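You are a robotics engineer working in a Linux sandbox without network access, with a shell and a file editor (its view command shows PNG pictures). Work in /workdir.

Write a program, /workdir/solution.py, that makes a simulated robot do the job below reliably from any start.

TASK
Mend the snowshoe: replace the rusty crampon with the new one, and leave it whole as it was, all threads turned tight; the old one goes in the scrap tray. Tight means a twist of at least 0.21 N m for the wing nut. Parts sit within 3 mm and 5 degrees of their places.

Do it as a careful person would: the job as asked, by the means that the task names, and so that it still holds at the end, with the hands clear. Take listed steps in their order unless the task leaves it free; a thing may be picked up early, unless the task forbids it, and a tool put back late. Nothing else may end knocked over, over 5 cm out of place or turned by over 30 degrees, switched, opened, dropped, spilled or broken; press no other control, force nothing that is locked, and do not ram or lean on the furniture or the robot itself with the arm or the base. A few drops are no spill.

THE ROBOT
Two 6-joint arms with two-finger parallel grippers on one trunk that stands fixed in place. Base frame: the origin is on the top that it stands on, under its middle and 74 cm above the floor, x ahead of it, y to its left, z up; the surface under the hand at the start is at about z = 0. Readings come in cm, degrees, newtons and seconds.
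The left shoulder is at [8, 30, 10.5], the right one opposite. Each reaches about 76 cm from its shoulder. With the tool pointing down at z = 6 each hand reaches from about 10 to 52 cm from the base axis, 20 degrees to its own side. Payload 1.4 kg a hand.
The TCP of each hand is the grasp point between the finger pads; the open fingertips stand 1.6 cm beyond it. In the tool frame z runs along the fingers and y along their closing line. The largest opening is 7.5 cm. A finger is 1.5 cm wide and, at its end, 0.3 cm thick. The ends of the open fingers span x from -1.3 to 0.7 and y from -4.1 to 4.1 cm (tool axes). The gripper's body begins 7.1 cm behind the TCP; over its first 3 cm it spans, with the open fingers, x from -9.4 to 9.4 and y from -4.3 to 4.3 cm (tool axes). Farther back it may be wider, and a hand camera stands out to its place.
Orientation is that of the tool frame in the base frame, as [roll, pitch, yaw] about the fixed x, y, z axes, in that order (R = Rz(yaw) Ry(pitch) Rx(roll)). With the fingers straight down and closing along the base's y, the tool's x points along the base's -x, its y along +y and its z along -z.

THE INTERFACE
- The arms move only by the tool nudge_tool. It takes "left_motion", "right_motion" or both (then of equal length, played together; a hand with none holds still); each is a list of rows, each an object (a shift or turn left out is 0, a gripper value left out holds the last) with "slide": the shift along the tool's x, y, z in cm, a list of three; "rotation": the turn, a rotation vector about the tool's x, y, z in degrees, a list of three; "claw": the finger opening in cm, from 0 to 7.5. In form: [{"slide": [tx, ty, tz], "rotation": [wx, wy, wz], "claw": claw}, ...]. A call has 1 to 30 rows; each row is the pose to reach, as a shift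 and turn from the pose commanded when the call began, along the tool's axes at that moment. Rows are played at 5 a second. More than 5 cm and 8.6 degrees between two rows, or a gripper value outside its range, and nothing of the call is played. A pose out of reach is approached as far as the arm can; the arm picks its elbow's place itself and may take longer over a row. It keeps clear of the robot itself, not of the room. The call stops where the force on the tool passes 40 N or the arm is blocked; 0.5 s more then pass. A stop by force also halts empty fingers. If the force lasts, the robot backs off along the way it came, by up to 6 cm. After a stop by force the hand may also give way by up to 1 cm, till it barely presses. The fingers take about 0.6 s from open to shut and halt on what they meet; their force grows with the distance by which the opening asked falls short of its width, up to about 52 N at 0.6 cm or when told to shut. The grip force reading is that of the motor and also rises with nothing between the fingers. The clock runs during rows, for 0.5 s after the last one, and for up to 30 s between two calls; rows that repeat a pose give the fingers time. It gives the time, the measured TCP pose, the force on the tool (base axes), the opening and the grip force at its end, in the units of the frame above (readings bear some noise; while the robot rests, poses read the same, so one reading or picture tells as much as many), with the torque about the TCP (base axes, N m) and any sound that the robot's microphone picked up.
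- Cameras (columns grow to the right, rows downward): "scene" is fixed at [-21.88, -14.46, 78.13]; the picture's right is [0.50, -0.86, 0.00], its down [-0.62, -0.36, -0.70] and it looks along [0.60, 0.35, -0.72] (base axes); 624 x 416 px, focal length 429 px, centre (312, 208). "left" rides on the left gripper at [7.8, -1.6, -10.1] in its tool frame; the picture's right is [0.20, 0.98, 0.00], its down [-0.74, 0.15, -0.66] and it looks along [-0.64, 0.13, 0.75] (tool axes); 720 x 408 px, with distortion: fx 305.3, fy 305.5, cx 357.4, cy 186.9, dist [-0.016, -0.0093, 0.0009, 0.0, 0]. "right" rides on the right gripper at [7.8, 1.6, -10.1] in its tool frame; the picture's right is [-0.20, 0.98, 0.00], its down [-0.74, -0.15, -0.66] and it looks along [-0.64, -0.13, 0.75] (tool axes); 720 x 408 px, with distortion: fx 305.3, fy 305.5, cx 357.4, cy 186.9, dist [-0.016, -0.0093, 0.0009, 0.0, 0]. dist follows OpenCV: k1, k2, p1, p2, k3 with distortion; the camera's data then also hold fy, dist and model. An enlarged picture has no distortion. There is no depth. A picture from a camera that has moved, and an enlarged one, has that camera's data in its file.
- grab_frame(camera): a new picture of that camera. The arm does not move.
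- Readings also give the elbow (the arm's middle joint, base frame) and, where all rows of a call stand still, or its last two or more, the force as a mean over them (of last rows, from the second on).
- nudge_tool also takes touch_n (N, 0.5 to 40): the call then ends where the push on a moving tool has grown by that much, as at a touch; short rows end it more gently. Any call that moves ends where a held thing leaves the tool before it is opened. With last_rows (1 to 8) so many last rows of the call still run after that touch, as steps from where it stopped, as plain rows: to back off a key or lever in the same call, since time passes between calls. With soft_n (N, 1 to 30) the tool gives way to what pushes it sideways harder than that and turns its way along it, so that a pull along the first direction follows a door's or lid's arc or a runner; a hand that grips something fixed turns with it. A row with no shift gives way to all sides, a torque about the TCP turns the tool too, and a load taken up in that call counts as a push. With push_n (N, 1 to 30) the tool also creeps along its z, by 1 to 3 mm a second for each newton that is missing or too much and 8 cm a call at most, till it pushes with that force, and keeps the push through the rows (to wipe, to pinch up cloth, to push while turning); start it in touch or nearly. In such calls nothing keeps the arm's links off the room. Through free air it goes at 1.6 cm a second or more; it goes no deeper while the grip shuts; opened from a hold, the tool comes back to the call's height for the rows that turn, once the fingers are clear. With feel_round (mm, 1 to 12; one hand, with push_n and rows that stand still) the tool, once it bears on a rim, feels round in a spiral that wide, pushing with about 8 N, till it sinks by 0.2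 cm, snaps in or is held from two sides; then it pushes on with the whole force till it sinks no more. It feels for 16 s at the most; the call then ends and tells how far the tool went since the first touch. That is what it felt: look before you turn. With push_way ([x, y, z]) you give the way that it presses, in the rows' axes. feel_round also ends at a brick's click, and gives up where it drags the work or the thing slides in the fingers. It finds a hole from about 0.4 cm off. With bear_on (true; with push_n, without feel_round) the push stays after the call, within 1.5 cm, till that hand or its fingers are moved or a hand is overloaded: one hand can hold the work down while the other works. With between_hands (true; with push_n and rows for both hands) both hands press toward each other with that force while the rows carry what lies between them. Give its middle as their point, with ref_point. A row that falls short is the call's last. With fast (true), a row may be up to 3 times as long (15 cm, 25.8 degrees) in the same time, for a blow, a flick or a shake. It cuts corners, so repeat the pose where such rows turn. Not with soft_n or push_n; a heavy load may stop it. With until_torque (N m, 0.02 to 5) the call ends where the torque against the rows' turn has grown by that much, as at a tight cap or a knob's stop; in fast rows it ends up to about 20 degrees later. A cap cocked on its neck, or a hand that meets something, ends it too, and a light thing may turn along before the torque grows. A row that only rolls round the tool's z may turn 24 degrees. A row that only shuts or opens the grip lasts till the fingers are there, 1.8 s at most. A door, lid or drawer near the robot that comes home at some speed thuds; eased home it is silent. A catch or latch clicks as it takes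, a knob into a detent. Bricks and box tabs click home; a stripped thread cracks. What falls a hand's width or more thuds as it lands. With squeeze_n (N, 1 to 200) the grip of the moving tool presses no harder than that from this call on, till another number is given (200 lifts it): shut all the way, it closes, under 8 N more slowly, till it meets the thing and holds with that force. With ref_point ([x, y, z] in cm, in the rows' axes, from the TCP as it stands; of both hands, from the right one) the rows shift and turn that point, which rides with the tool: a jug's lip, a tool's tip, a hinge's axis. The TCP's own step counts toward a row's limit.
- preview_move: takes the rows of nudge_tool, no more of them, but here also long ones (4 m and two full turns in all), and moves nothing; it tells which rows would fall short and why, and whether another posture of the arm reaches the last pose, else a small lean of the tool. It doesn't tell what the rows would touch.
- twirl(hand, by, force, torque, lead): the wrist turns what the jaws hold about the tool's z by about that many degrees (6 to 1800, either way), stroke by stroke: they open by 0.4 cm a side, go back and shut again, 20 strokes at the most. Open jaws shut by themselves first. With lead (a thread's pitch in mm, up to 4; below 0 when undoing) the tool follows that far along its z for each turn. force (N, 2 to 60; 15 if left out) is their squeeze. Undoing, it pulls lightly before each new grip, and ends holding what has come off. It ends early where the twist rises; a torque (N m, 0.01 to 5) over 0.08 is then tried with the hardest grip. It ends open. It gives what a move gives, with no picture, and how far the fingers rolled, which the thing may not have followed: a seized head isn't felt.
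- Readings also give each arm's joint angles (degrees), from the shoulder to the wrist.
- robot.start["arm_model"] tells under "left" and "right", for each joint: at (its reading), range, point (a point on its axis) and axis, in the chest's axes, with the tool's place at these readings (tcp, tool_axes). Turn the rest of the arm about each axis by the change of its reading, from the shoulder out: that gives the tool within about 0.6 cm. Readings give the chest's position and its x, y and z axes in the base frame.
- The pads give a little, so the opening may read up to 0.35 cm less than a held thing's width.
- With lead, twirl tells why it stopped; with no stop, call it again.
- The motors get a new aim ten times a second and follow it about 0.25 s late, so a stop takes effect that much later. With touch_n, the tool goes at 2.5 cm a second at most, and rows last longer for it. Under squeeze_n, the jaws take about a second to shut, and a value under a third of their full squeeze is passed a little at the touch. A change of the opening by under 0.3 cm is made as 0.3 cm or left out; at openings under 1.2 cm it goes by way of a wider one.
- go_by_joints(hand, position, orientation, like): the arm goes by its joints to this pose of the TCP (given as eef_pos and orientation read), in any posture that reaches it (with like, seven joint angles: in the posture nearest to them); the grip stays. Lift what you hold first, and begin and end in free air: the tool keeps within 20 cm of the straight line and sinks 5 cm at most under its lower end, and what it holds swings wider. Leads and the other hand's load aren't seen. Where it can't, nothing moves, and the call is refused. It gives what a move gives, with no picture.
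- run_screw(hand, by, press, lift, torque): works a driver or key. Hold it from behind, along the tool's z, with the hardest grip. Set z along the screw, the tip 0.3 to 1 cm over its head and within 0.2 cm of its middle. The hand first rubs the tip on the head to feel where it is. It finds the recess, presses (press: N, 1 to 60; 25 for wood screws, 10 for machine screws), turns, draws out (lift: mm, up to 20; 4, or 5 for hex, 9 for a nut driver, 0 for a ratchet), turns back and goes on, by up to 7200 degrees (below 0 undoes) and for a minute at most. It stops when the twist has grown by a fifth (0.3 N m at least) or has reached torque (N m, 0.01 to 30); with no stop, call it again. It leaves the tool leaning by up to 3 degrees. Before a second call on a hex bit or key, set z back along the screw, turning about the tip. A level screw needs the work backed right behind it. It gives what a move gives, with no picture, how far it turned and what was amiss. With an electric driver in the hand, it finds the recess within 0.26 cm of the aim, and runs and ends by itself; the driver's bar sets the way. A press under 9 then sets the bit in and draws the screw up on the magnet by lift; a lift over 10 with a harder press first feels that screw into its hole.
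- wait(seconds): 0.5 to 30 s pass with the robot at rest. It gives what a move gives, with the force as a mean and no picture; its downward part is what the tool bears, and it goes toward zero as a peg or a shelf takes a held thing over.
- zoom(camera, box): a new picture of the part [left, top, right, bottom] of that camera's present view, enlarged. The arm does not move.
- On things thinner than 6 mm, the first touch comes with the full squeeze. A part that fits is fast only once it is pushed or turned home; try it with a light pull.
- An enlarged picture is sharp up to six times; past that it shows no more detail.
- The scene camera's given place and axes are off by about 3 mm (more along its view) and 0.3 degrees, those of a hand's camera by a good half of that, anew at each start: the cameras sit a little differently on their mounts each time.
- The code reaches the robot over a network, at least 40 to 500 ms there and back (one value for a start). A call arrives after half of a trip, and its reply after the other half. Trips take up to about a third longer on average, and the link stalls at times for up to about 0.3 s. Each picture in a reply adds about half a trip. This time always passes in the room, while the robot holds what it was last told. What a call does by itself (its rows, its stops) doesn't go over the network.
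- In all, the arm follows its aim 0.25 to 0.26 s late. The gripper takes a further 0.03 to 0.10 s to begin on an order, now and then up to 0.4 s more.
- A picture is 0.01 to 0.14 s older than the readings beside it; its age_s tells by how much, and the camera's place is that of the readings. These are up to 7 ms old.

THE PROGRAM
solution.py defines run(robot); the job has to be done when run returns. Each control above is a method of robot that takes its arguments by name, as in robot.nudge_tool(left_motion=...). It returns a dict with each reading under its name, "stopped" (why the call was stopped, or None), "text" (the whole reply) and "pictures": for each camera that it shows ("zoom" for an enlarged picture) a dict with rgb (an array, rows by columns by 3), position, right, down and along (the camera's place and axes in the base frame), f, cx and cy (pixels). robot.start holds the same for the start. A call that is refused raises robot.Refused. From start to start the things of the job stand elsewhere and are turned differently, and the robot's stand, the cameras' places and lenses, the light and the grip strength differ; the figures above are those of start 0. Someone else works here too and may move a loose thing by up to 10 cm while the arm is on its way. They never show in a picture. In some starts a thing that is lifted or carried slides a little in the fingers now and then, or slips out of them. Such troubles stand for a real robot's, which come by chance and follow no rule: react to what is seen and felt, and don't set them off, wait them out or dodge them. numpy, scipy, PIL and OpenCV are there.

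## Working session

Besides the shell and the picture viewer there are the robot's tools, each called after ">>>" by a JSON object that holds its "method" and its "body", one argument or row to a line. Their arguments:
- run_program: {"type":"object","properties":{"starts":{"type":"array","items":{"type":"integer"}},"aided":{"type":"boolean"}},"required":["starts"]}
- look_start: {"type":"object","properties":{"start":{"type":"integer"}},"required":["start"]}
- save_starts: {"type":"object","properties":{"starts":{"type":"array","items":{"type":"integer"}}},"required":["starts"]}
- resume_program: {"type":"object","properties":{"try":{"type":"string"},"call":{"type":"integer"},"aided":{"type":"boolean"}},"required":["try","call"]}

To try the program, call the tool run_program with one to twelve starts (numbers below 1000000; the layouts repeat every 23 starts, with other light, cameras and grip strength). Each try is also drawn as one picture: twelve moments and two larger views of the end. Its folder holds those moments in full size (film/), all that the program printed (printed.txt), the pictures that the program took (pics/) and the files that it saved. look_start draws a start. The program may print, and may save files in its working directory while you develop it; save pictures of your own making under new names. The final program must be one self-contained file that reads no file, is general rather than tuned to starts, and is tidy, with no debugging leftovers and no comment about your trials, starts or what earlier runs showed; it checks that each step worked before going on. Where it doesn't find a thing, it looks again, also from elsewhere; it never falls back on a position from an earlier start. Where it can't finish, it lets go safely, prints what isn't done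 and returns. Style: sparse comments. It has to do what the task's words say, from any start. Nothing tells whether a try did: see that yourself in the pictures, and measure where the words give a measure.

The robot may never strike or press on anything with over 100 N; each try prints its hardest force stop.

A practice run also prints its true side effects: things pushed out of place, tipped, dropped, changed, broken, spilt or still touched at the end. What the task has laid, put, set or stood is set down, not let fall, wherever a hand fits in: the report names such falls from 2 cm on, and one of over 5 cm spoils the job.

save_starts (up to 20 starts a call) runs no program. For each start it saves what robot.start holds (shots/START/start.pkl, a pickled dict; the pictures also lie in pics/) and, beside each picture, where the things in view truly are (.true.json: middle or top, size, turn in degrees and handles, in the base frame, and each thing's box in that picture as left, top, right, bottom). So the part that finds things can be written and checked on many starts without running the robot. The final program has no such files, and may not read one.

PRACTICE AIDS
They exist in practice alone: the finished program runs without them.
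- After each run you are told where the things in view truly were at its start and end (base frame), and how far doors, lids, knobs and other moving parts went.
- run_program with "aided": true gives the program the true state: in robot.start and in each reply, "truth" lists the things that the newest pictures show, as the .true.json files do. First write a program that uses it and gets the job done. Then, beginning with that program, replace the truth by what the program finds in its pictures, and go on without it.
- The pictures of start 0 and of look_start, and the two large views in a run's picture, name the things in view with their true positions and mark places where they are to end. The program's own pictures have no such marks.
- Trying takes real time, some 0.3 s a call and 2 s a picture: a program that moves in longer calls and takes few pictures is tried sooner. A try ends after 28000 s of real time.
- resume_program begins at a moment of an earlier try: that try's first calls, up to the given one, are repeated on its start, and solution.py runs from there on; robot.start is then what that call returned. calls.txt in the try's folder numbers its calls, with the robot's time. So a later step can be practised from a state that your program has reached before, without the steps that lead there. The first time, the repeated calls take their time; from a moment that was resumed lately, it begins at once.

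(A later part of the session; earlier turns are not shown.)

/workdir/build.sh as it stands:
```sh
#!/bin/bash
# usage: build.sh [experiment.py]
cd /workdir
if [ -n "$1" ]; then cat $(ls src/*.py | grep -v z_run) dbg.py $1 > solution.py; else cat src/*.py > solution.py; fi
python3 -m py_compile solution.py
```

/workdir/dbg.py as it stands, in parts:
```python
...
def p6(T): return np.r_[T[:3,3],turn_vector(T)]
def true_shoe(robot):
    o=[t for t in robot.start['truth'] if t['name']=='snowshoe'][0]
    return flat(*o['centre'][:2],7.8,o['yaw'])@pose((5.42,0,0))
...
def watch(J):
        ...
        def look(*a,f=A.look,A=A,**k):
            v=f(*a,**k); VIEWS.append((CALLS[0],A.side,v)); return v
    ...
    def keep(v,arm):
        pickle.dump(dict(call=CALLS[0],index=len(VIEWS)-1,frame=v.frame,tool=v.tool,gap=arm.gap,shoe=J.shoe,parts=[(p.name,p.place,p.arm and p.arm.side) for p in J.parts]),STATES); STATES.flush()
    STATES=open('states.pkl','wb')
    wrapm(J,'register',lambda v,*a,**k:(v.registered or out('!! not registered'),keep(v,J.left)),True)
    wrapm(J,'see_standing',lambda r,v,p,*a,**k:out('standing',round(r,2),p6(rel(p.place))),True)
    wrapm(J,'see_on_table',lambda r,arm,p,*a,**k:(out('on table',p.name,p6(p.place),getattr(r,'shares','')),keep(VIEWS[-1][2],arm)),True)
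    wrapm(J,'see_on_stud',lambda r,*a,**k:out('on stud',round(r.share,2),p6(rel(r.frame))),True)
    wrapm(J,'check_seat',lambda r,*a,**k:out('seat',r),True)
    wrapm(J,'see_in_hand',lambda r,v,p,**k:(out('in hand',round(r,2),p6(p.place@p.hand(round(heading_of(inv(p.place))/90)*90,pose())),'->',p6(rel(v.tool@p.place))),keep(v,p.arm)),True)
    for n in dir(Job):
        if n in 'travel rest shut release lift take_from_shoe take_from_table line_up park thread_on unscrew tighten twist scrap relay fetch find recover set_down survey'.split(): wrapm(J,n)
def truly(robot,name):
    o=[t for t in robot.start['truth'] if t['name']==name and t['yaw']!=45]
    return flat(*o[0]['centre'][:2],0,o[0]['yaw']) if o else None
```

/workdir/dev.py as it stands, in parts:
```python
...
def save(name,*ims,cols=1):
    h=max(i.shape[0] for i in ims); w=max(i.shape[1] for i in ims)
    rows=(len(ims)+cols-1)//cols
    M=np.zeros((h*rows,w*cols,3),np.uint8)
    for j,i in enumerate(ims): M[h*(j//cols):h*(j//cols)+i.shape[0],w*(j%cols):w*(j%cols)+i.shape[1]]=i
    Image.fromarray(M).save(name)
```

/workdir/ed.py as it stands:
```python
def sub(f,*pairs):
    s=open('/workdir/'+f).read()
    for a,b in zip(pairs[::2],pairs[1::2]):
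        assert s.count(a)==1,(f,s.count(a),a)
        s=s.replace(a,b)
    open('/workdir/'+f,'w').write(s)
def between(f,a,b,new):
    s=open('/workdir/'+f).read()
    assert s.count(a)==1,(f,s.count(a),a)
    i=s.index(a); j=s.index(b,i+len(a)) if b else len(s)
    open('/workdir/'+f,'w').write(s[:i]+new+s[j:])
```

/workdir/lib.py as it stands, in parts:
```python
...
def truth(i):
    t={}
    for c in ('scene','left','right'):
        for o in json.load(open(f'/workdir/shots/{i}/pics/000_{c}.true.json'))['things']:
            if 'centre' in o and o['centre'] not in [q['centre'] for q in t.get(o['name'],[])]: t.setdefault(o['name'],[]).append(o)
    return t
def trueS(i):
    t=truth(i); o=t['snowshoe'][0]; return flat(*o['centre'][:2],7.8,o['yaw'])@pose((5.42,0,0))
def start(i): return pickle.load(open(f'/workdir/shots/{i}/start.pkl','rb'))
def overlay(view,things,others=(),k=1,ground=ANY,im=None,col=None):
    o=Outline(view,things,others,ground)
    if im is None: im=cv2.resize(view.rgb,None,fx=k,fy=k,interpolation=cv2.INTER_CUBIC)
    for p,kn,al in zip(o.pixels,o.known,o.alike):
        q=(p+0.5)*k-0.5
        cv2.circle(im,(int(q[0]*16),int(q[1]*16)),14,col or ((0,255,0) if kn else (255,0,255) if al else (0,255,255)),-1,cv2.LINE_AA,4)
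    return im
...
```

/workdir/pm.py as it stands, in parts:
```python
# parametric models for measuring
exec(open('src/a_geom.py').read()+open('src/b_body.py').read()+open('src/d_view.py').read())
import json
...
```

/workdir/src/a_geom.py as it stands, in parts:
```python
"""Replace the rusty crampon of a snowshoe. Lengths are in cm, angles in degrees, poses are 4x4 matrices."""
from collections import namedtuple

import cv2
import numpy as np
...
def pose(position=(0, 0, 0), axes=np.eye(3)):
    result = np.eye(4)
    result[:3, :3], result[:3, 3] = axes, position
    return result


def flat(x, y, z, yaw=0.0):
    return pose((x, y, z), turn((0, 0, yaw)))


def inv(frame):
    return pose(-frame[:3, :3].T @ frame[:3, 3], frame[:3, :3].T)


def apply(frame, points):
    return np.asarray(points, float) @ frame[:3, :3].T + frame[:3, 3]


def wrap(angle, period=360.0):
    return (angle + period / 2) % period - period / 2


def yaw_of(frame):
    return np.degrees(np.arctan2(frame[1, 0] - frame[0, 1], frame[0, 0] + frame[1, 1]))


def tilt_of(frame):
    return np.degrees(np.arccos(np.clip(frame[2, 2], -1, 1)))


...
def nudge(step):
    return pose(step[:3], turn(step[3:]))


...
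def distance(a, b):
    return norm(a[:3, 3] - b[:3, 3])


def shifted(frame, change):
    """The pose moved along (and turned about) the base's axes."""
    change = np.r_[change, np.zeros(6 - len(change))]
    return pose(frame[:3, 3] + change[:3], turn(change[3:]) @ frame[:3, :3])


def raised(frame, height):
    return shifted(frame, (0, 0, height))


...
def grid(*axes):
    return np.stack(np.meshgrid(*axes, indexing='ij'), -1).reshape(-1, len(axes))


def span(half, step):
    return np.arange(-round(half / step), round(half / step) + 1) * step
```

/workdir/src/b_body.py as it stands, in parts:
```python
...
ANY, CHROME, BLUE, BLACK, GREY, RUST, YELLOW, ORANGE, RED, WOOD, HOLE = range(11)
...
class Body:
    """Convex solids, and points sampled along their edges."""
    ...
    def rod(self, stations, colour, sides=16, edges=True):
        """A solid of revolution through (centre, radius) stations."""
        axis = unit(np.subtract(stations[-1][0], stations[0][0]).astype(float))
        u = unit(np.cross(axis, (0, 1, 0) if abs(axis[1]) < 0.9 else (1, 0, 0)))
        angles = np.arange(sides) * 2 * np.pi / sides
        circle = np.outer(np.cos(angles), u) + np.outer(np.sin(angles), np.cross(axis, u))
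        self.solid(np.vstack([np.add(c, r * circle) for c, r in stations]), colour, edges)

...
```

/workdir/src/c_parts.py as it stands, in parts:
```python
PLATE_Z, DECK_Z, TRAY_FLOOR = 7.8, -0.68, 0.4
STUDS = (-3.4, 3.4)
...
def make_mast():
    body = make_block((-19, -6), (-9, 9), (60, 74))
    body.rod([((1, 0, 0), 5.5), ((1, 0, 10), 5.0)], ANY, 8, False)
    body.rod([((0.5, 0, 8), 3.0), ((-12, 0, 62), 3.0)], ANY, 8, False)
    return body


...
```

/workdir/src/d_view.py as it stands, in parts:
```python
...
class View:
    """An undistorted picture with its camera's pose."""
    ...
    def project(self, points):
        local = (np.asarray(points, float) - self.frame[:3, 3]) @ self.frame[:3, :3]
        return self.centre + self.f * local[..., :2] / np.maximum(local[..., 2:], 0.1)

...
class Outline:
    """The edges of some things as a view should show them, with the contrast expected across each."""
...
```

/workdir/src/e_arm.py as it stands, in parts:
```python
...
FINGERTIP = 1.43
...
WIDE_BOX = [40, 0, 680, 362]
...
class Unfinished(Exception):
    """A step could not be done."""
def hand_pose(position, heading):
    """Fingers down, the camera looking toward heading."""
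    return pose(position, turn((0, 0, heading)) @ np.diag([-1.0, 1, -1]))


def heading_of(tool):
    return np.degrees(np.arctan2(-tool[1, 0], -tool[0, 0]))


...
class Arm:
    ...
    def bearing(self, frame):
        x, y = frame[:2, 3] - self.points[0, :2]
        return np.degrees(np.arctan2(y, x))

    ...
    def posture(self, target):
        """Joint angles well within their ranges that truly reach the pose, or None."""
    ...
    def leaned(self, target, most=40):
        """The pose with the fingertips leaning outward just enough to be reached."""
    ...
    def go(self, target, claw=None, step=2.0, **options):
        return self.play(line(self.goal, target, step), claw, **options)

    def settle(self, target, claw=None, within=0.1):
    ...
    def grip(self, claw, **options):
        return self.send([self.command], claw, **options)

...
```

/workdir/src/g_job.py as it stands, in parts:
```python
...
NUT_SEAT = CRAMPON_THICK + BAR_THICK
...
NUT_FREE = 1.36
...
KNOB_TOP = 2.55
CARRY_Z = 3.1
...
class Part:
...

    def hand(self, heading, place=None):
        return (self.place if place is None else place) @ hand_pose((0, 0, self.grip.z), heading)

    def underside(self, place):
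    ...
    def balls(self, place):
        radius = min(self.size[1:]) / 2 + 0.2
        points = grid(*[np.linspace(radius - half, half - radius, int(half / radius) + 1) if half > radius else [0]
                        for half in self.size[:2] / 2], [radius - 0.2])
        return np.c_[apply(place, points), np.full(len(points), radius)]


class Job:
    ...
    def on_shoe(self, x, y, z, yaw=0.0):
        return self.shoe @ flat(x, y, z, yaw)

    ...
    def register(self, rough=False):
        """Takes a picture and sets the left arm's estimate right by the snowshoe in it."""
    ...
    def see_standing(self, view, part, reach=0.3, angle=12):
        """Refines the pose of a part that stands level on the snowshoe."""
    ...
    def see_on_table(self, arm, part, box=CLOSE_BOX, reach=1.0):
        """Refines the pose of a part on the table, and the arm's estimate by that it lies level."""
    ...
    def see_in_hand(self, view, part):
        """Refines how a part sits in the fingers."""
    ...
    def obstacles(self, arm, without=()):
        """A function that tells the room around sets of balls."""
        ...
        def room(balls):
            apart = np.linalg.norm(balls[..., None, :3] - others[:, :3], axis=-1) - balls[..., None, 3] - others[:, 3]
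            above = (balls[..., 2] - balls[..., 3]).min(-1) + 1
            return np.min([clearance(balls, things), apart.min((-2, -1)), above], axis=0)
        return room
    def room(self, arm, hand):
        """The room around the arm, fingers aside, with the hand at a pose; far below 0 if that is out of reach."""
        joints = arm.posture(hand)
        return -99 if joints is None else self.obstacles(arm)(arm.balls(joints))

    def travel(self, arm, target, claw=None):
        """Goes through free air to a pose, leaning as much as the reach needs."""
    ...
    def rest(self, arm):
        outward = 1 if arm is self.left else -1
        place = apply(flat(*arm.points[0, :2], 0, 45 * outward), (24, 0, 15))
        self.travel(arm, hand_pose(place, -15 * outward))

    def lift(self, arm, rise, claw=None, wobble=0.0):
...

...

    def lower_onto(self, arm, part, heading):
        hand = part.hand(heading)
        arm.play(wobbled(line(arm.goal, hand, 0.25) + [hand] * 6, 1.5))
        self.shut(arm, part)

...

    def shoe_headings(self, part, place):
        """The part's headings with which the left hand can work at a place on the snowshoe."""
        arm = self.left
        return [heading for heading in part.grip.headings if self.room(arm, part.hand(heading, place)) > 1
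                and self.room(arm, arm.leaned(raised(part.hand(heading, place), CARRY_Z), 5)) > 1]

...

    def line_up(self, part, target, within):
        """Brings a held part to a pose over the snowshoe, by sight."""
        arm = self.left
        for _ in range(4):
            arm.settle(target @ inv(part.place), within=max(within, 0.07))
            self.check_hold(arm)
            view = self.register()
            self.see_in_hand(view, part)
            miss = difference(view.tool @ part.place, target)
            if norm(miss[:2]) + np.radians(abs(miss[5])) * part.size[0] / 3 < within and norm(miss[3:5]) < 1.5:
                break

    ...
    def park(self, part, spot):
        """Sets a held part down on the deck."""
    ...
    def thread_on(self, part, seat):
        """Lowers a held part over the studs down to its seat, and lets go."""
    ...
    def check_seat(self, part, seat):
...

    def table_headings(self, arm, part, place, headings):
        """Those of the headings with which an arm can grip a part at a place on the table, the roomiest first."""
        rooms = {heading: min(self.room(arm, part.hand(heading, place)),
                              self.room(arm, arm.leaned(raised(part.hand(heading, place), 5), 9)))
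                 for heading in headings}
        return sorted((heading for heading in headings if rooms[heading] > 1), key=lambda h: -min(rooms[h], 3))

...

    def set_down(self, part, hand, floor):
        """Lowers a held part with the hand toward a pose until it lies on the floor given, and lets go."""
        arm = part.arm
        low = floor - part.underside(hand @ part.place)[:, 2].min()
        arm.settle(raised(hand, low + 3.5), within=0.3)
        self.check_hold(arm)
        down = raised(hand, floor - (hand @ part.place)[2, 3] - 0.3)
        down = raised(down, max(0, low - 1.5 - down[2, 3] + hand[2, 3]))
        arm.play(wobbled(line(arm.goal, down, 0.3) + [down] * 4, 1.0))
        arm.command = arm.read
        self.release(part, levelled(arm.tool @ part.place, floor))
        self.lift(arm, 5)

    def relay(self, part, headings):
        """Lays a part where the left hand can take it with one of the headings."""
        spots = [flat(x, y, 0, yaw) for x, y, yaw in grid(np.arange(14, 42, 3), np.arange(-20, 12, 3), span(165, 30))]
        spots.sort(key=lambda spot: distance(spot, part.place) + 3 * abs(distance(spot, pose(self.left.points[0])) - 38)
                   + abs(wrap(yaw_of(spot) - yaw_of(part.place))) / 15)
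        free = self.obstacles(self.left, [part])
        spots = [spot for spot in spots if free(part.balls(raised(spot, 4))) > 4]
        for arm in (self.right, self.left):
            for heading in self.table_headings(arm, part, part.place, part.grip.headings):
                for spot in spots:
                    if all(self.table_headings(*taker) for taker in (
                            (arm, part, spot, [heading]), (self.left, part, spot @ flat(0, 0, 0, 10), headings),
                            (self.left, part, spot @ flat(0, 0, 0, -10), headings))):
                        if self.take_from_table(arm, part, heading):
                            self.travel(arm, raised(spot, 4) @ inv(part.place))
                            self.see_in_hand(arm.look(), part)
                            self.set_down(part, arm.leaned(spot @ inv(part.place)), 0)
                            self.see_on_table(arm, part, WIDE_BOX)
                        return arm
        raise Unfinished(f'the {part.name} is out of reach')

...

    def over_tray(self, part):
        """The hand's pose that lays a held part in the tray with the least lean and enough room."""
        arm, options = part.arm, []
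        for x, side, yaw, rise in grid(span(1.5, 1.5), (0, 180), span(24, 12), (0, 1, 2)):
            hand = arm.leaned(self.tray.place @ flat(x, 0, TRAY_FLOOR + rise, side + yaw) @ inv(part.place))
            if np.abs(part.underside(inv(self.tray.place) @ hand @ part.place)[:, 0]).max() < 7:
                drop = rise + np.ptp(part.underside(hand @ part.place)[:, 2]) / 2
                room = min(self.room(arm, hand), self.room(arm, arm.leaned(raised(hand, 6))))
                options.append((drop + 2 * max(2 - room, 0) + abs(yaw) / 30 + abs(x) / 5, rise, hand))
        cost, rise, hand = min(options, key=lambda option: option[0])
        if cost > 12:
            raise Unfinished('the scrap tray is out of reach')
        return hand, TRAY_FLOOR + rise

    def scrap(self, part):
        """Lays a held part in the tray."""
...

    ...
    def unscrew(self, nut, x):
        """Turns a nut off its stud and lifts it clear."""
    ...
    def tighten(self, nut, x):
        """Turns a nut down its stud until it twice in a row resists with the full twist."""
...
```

View /workdir/v/a.png

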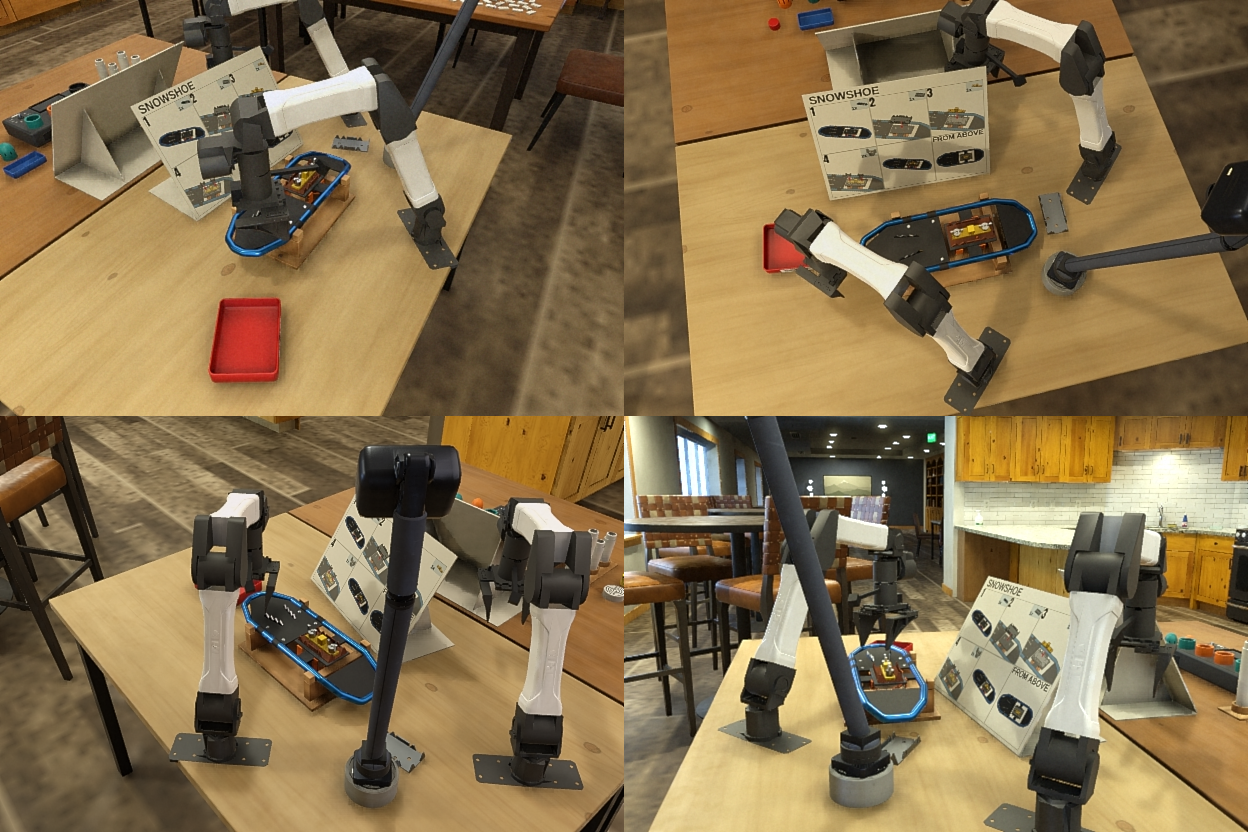

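```bash
cd /workdir; cat > t12.py <<'E'
from lib import *
m=Body(0.4)
m.rod([((0,0,0),4.4),((0,0,4.2),4.4)],BLACK,16)
m.rod([((0,0,4.2),3.7),((0,0,10),3.0)],BLACK,16)
m.rod([((0,0,8),2.2),((-12,0,62),2.2)],BLACK,16)
ims=[]
for i in (19,15,10,0,4,16,11,21,13):
    v=View(start(i)['pictures']['scene']); c=v.project((0,0,8)); k=4
    o=Outline(v,[(m,pose())]); im=cv2.resize(v.rgb,None,fx=k,fy=k,interpolation=cv2.INTER_CUBIC)
    im=overlay(v,[(m,pose())],k=k,col=(255,0,0))
    im=cv2.copyMakeBorder(im,400,400,400,400,cv2.BORDER_CONSTANT)
    x,y=(c*k+400).astype(int); ims.append(im[max(y-220,0):y+200,max(x-200,0):x+200])
save('v/a.png',*ims,cols=3)
E
python3 t12.py && echo ok
```

```text
ok
```

View /workdir/v/a.png

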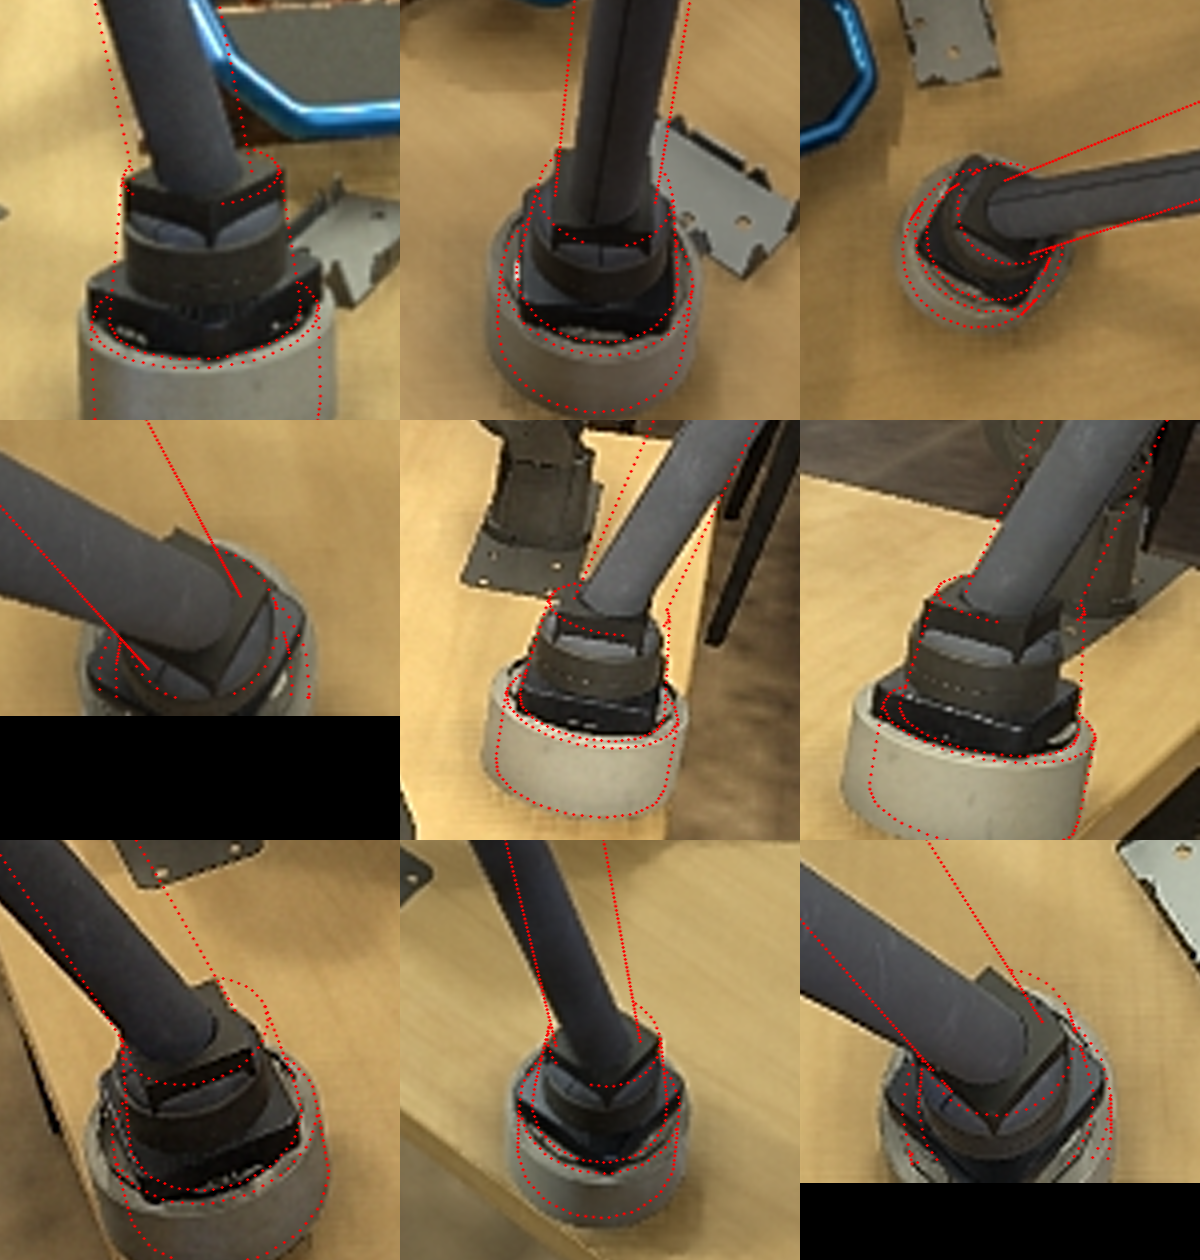

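```bash
cd /workdir; python3 - <<'E'
from ed import *
sub('src/c_parts.py','''    body.rod([((1, 0, 0), 5.5), ((1, 0, 10), 5.0)], ANY, 8, False)
    body.rod([((0.5, 0, 8), 3.0), ((-12, 0, 62), 3.0)], ANY, 8, False)
''','''    body.rod([((0, 0, 0), 5.0), ((0, 0, 6), 5.0), ((0, 0, 10), 3.3)], ANY, edges=False)
    body.rod([((0, 0, 9), 2.0), ((-13, 0, 62), 3.2)], ANY, edges=False)
''')
sub('src/g_job.py','''    def hand(self, heading, place=None):
        return (self.place if place is None else place) @ hand_pose((0, 0, self.grip.z), heading)
''','''    def holds(self, pitches=(0,)):
        """The poses of a hand that grips the part, in the part's frame."""
        return [hand_pose((0, 0, self.grip.z), heading) @ nudge((0, 0, 0, 0, pitch, 0))
                for pitch in pitches for heading in self.grip.headings]
''','''    def lower_onto(self, arm, part, heading):
        hand = part.hand(heading)
''','''    def lower_onto(self, arm, part, hold):
        hand = part.place @ hold
''')
between('src/g_job.py','    def shoe_headings(','    def line_up(','''    def shoe_holds(self, part, *places):
        """The holds with which the left hand can handle a part at these places on the snowshoe."""
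        arm = self.left
        return [hold for hold in part.holds()
                if all(self.room(arm, place @ hold) > 1
                       and self.room(arm, arm.leaned(raised(place @ hold, CARRY_Z), 5)) > 1 for place in places)]

    def take_from_shoe(self, part, hold):
        """Grips a part that lies on the snowshoe and lifts it clear."""
        arm = self.left
        rise = part.size[2] + FINGERTIP + 0.6 - part.grip.z
        hover = max(rise, KNOB_TOP + FINGERTIP + 0.4 - self.height(part.place @ hold))
        self.travel(arm, raised(part.place @ hold, hover + 0.5), part.grip.opening)
        for height in (hover, rise):
            arm.settle(raised(part.place @ hold, height), within=0.2)
            self.see_standing(self.register(), part)
        self.lower_onto(arm, part, hold)
        self.see_in_hand(self.register(), part)
        self.lift(arm, CARRY_Z - self.height(arm.tool @ part.place), wobble=1.0)

''')
between('src/g_job.py','    def table_headings(','    def set_down(','''    def table_holds(self, arm, place, holds):
        """Those of the holds that leave an arm room at a place on the table, roomy and upright ones first."""
        rooms = [min(self.room(arm, place @ hold), self.room(arm, arm.leaned(raised(place @ hold, 5), 9)))
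                 for hold in holds]
        order = np.argsort([-min(room, 3.5) - tilt_of(hold) / 12 for room, hold in zip(rooms, holds)], kind='stable')
        return [holds[k] for k in order if rooms[k] > 1.2]

    def take_from_table(self, arm, part, hold):
        """Grips a part on the table and lifts it. Returns False if it proves to lie the other way round."""
        yaw = yaw_of(part.place)
        self.travel(arm, raised(part.place @ hold, 7), part.grip.opening)
        self.see_on_table(arm, part, WIDE_BOX, 3.0)
        for height in (3.5, 2.2):
            if abs(wrap(yaw_of(part.place) - yaw)) > 90:
                return False
            arm.settle(raised(part.place @ hold, height), within=0.2)
            self.see_on_table(arm, part)
        self.lower_onto(arm, part, hold)
        self.see_in_hand(arm.look(), part)
        self.lift(arm, 3)
        return True

''')
between('src/g_job.py','    def relay(','    def over_tray(','''    def relay(self, part, holds):
        """Lays a part where the left hand can take it with one of the holds. Returns the arm that did so."""
        shoulder, free = pose(self.left.points[0] * (1, 1, 0)), self.obstacles(self.left, [part])
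        spots = [flat(x, y, 0, yaw) for x, y, yaw in grid(np.arange(14, 42, 2), np.arange(-20, 12, 2), span(180, 20))]
        spots.sort(key=lambda spot: distance(spot, part.place) + 3 * abs(distance(spot, shoulder) - 39)
                   + abs(wrap(yaw_of(spot) - yaw_of(part.place))) / 15)
        for arm in (self.right, self.left):
            for hold in self.table_holds(arm, part.place, part.holds((0, 12, -12, 24, -24))):
                for spot in spots[:1500]:
                    if (self.table_holds(arm, spot, [hold]) and free(part.balls(raised(spot, 4))) > 3
                            and all(self.table_holds(self.left, spot @ nudge(slip), holds)
                                    for slip in grid((-1, 1), (-1, 1), [0], [0], [0], (-6, 6)))):
                        if self.take_from_table(arm, part, hold):
                            self.travel(arm, raised(spot, 4) @ inv(part.place))
                            self.see_in_hand(arm.look(), part)
                            self.set_down(part, spot @ inv(part.place), 0)
                            self.see_on_table(arm, part, WIDE_BOX)
                        return arm
        raise Unfinished(f'the {part.name} is out of reach')

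    def fetch(self, part, seat):
        """Gets a part from the table into the left hand, in a hold that suits its seat."""
        holds = self.shoe_holds(part, seat)
        for _ in range(5):
            direct = self.table_holds(self.left, part.place, holds)
            if not direct:
                self.rest(self.relay(part, holds))
            elif self.take_from_table(self.left, part, direct[0]):
                return
        raise Unfinished(f'the {part.name} cannot be taken')

''')
sub('dbg.py',"p6(p.place@p.hand(round(heading_of(inv(p.place))/90)*90,pose()))","p6(p.place@hand_pose((0,0,p.grip.z),round(heading_of(inv(p.place))/90)*90))")
E
cat > t10.py <<'E'
from lib import *
class R: pass
class Stop(Exception): pass
def H(hs): return [(round(heading_of(h)),round(180-tilt_of(h))) for h in hs]
for i in range(23):
    r=R(); r.start=start(i); J=Job(r); t=truth(i); S=J.shoe=trueS(i)
    def P(n): o=[o for o in t[n] if o['yaw']!=45][0]; return flat(*o['centre'][:2],0,o['yaw'])
    J.tray.place,J.new.place,J.leaflet.place=P('scrap tray'),P('crampon'),P('leaflet')
    for A in (J.left,J.right):
        o=1 if A is J.left else -1
        Hh=hand_pose(apply(flat(*A.points[0,:2],0,45*o),(24,0,15)),-15*o); q=A.posture(Hh); assert q is not None
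        A.reply=dict(A.reply); A.reply[A.side+'_joint angles']=list(np.insert(q,2,0))
    hs=J.shoe_holds(J.old,S)
    d=J.table_holds(J.left,J.new.place,hs); out=''
    if not d:
        def tk(arm,part,hold):
            import inspect; spot=inspect.stack()[1].frame.f_locals['spot']
            raise Stop(arm.side,H([hold]),round(J.room(arm,part.place@hold),1),spot[:2,3],round(yaw_of(spot)),H(J.table_holds(J.left,spot,hs)))
        J.take_from_table=tk; t0=time.time()
        try: J.relay(J.new,hs)
        except Exception as e: out=(e,round(time.time()-t0,1))
    print(i,J.new.place[:2,3],round(yaw_of(J.new.place)),H(d),[round(J.room(J.left,J.new.place@h),1) for h in d],out)
E
python3 t10.py
```

```text
0 [21.  -9.7] -108 [(0, 0)] [np.float64(3.3)] 
1 [29.9 -4. ] -19 [(0, 0)] [np.float64(4.8)] 
2 [ 42.1 -17.7] 178 [] [] (Stop('right', [(180, 0)], np.float64(5.7), array([18., -8.]), -180, [(0, 0)]), 1.3)
3 [ 39.3 -15. ] 159 [] [] (Stop('right', [(180, 0)], np.float64(5.7), array([26., -4.]), 160, [(180, 0)]), 0.2)
4 [ 27.2 -26.8] -63 [] [] (Stop('right', [(0, 0)], np.float64(5.1), array([20., -6.]), -60, [(0, 0)]), 0.2)
5 [27.9 -9.1] -45 [(0, 0)] [np.float64(5.1)] 
6 [ 15.8 -16.1] 55 [(180, 0)] [np.float64(2.0)] 
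7 [ 21.  -13.9] 168 [(180, 0)] [np.float64(5.7)] 
8 [15.3 -4.2] -157 [(0, 0), (180, 0)] [np.float64(3.2), np.float64(1.6)] 
9 [ 11.5 -10.6] 155 [(180, 0)] [np.float64(2.3)] 
10 [  9.4 -13.3] 131 [(180, 0)] [np.float64(2.7)] 
11 [ 33.  -22.2] -15 [] [] (Stop('right', [(0, 0)], np.float64(5.1), array([16., -8.]), -20, [(0, 0)]), 0.3)
12 [  9.  -14.5] 84 [(180, 0)] [np.float64(2.4)] 
13 [14.9 -0.4] 72 [(180, 0)] [np.float64(3.9)] 
14 [ 39.3 -18.3] 106 [] [] (Stop('right', [(180, 0)], np.float64(4.7), array([18., -8.]), -180, [(0, 0)]), 3.3)
15 [ 8.9 -4.8] -127 [] [] (Stop('right', [(180, 0)], np.float64(2.0), array([14., -8.]), -100, [(0, 0)]), 0.3)
16 [33.3 -7.7] 141 [] [] (Stop('right', [(180, 0)], np.float64(5.4), array([26., -4.]), 140, [(180, 0)]), 0.2)
17 [11.6 -8.7] -112 [(0, 0)] [np.float64(5.0)] 
18 [ 38.2 -17.9] 39 [] [] (Stop('right', [(0, 0)], np.float64(4.8), array([16., -8.]), 0, [(0, 0)]), 1.6)
19 [14.9  4.5] -167 [(0, 0), (180, 0)] [np.float64(2.2), np.float64(2.0)] 
20 [ 22.6 -21.5] 127 [] [] (Unfinished('the new crampon is out of reach'), 54.4)
21 [ 22.4 -12.2] 31 [(0, 0), (180, 0)] [np.float64(5.1), np.float64(5.7)] 
22 [ 31.2 -13.9] -19 [] [] (Stop('right', [(0, 0)], np.float64(4.9), array([18., -8.]), -20, [(0, 0)]), 0.5)
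```

```bash
cd /workdir; python3 - <<'E'
from ed import *
between('src/g_job.py','    def relay(','    def fetch(','''    def free_spots(self, part, holds):
        """Places on the table where the left hand could take a part with one of the holds, the handiest first."""
        shoulder = pose(self.left.points[0] * (1, 1, 0))
        spots = [flat(x, y, 0, yaw) for x, y, yaw in grid(np.arange(8, 44, 2), np.arange(-18, 26, 2), range(0, 360, 20))]
        rooms = self.obstacles(self.left, [part])(np.array([part.balls(raised(spot, 4)) for spot in spots]))
        spots = [spot for spot, room in zip(spots, rooms) if room > 2 and distance(spot, shoulder) < 46]
        spots.sort(key=lambda spot: distance(spot, part.place) + 2 * abs(distance(spot, shoulder) - 39)
                   + abs(wrap(yaw_of(spot) - yaw_of(part.place))) / 15)
        slips = grid((-0.7, 0.7), (-0.7, 0.7), [0], [0], [0], (-5, 5))
        return (spot for spot in spots
                if all(self.table_holds(self.left, spot @ nudge(slip), holds) for slip in slips))

    def relay(self, part, holds):
        """Lays a part where the left hand can take it with one of the holds. Returns the arm that did so."""
        takers = [(arm, hold) for arm in (self.right, self.left)
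                  for hold in self.table_holds(arm, part.place, part.holds((0, 12, -12, 24, -24)))]
        for count in (1, len(takers)) if takers else ():
            for spot in islice(self.free_spots(part, holds), 60 * count):
                for arm, hold in takers[:count]:
                    if self.table_holds(arm, spot, [hold]):
                        if self.take_from_table(arm, part, hold):
                            self.travel(arm, raised(spot, 4) @ inv(part.place))
                            self.see_in_hand(arm.look(), part)
                            self.set_down(part, spot @ inv(part.place), 0)
                            self.see_on_table(arm, part, WIDE_BOX)
                        return arm
        raise Unfinished(f'the {part.name} is out of reach')

''')
sub('src/a_geom.py','from collections import namedtuple\n','from collections import namedtuple\nfrom itertools import islice\n')
E
python3 t10.py | grep -a 'Stop\|Unf'
```

```text
2 [ 42.1 -17.7] 178 [] [] (Stop('right', [(180, 0)], np.float64(5.7), array([20., -8.]), 180, [(0, 0)]), 1.6)
3 [ 39.3 -15. ] 159 [] [] (Stop('right', [(180, 0)], np.float64(5.7), array([28., -2.]), 160, [(180, 0)]), 1.4)
4 [ 27.2 -26.8] -63 [] [] (Stop('right', [(0, 0)], np.float64(5.1), array([22., -6.]), -60, [(0, 0)]), 1.4)
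11 [ 33.  -22.2] -15 [] [] (Stop('right', [(0, 0)], np.float64(5.1), array([20., -8.]), -20, [(0, 0)]), 1.5)
14 [ 39.3 -18.3] 106 [] [] (Stop('right', [(180, 0)], np.float64(4.7), array([20., -8.]), 180, [(0, 0)]), 1.7)
15 [ 8.9 -4.8] -127 [] [] (Stop('right', [(180, 0)], np.float64(2.0), array([10., -8.]), -120, [(0, 0)]), 1.4)
16 [33.3 -7.7] 141 [] [] (Stop('right', [(180, 0)], np.float64(5.4), array([28., -2.]), 140, [(180, 0)]), 1.5)
18 [ 38.2 -17.9] 39 [] [] (Stop('right', [(0, 0)], np.float64(4.8), array([ 20., -10.]), 40, [(0, 0)]), 1.6)
20 [ 22.6 -21.5] 127 [] [] (Stop('right', [(180, 0)], np.float64(4.8), array([ 10., -14.]), 140, [(180, 0)]), 1.6)
22 [ 31.2 -13.9] -19 [] [] (Stop('right', [(0, 0)], np.float64(4.9), array([22., -6.]), -60, [(0, 0)]), 1.5)
```

```bash
cd /workdir; python3 - <<'E'
from ed import *
sub('src/g_job.py','''        spots = [spot for spot, room in zip(spots, rooms) if room > 2 and distance(spot, shoulder) < 46]
        spots.sort(key=lambda spot: distance(spot, part.place) + 2 * abs(distance(spot, shoulder) - 39)
                   + abs(wrap(yaw_of(spot) - yaw_of(part.place))) / 15)
        slips = grid((-0.7, 0.7), (-0.7, 0.7), [0], [0], [0], (-5, 5))
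        return (spot for spot in spots
                if all(self.table_holds(self.left, spot @ nudge(slip), holds) for slip in slips))
''','''        costs = {k: distance(spot, part.place) + 2 * abs(distance(spot, shoulder) - 39) - 4 * min(rooms[k], 5)
                 + abs(wrap(yaw_of(spot) - yaw_of(part.place))) / 15
                 for k, spot in enumerate(spots) if rooms[k] > 2 and distance(spot, shoulder) < 46}
        slips = grid((-0.7, 0.7), (-0.7, 0.7), [0], [0], [0], (-5, 5))
        return (spots[k] for k in sorted(costs, key=costs.get)
                if all(self.table_holds(self.left, spots[k] @ nudge(slip), holds) for slip in slips))
''','part.balls(raised(spot, 4)) for spot in spots','part.balls(raised(spot, 2.5)) for spot in spots',
'''            above = (balls[..., 2] - balls[..., 3]).min(-1) + 1
''','''            above = (balls[..., 2] - balls[..., 3]).min(-1) + 2.5
''')
E
python3 t10.py | grep -a 'Stop\|Unf'
cat > e13.py <<'E'
def run(robot):
    J=Job(robot); L=J.left; S=J.shoe=true_shoe(robot); watch(J)
    J.tray.place,J.new.place,J.leaflet.place=(truly(robot,n) for n in ('scrap tray','crampon','leaflet'))
    old,new,bar,nuts=J.old,J.new,J.bar,J.nuts
    old.place,bar.place=S,J.on_shoe(0,0,.3)
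    for n,x in zip(nuts,STUDS): n.place=J.on_shoe(x,0,NUT_SEAT)
    J.seated=[old,bar]
    try:
        J.right.go(shifted(J.right.goal,(-9,-9,0))); J.rest(J.right)
        J.lift(L,2)
        az=L.bearing(S)
        for h in (0,70,-70):
            J.travel(L,hand_pose(apply(S,(0,0,7)),az+h),5); J.register(h==0)
        for nut,x,y in zip(nuts,STUDS,(-2.9,2.9)):
            J.unscrew(nut,x)
            spot=J.on_shoe(-9.3,y,DECK_Z)
            J.park(nut,flat(*spot[:3,3],L.bearing(spot)-75-heading_of(inv(nut.place))))
        spot=J.on_shoe(-19.5,0,DECK_Z)
        J.take_from_shoe(bar,J.shoe_holds(bar,bar.place,spot)[0]); J.park(bar,spot)
        J.take_from_shoe(old,J.shoe_holds(old,S)[0]); J.scrap(old)
        J.fetch(new,S); J.thread_on(new,S); J.check_seat(new,S)
        seat=J.on_shoe(0,0,.3)
        J.take_from_shoe(bar,J.shoe_holds(bar,bar.place,seat)[0]); J.thread_on(bar,seat); J.check_seat(bar,seat)
        for nut,x in zip(nuts,STUDS[::-1]):
            hold=min(nut.holds(),key=lambda h:abs(wrap(heading_of(nut.place@h)-L.bearing(nut.place)+20)))
            J.take_from_shoe(nut,hold)
            seat=J.on_shoe(x,0,NUT_FREE)
            J.thread_on(nut,flat(*seat[:3,3],L.bearing(seat)-75-heading_of(inv(nut.place))))
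            J.tighten(nut,x)
        J.rest(L)
    except Unfinished as e:
        print('UNFINISHED',e); robot.grab_frame(camera='scene')
E
./build.sh e13.py
```

```text
2 [ 42.1 -17.7] 178 [] [] (Stop('right', [(180, 0)], np.float64(5.7), array([18., -8.]), 180, [(0, 0)]), 1.6)
3 [ 39.3 -15. ] 159 [] [] (Stop('right', [(180, 0)], np.float64(5.7), array([24., -4.]), 160, [(180, 0)]), 1.4)
4 [ 27.2 -26.8] -63 [] [] (Stop('right', [(0, 0)], np.float64(5.1), array([18., -8.]), -60, [(0, 0)]), 1.5)
11 [ 33.  -22.2] -15 [] [] (Stop('right', [(0, 0)], np.float64(5.1), array([18., -8.]), -20, [(0, 0)]), 1.5)
14 [ 39.3 -18.3] 106 [] [] (Stop('right', [(180, 0)], np.float64(4.7), array([18., -8.]), 180, [(0, 0)]), 1.6)
15 [ 8.9 -4.8] -127 [] [] (Stop('right', [(180, 0)], np.float64(2.0), array([10., -8.]), -120, [(0, 0)]), 1.4)
16 [33.3 -7.7] 141 [] [] (Stop('right', [(180, 0)], np.float64(5.4), array([26., -4.]), 140, [(180, 0)]), 1.5)
18 [ 38.2 -17.9] 39 [] [] (Stop('right', [(0, 0)], np.float64(4.8), array([18., -8.]), 0, [(0, 0)]), 1.5)
20 [ 22.6 -21.5] 127 [] [] (Stop('right', [(180, 0)], np.float64(4.8), array([  8., -14.]), 140, [(180, 0)]), 1.4)
22 [ 31.2 -13.9] -19 [] [] (Stop('right', [(0, 0)], np.float64(4.9), array([18., -8.]), -20, [(0, 0)]), 1.5)
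```

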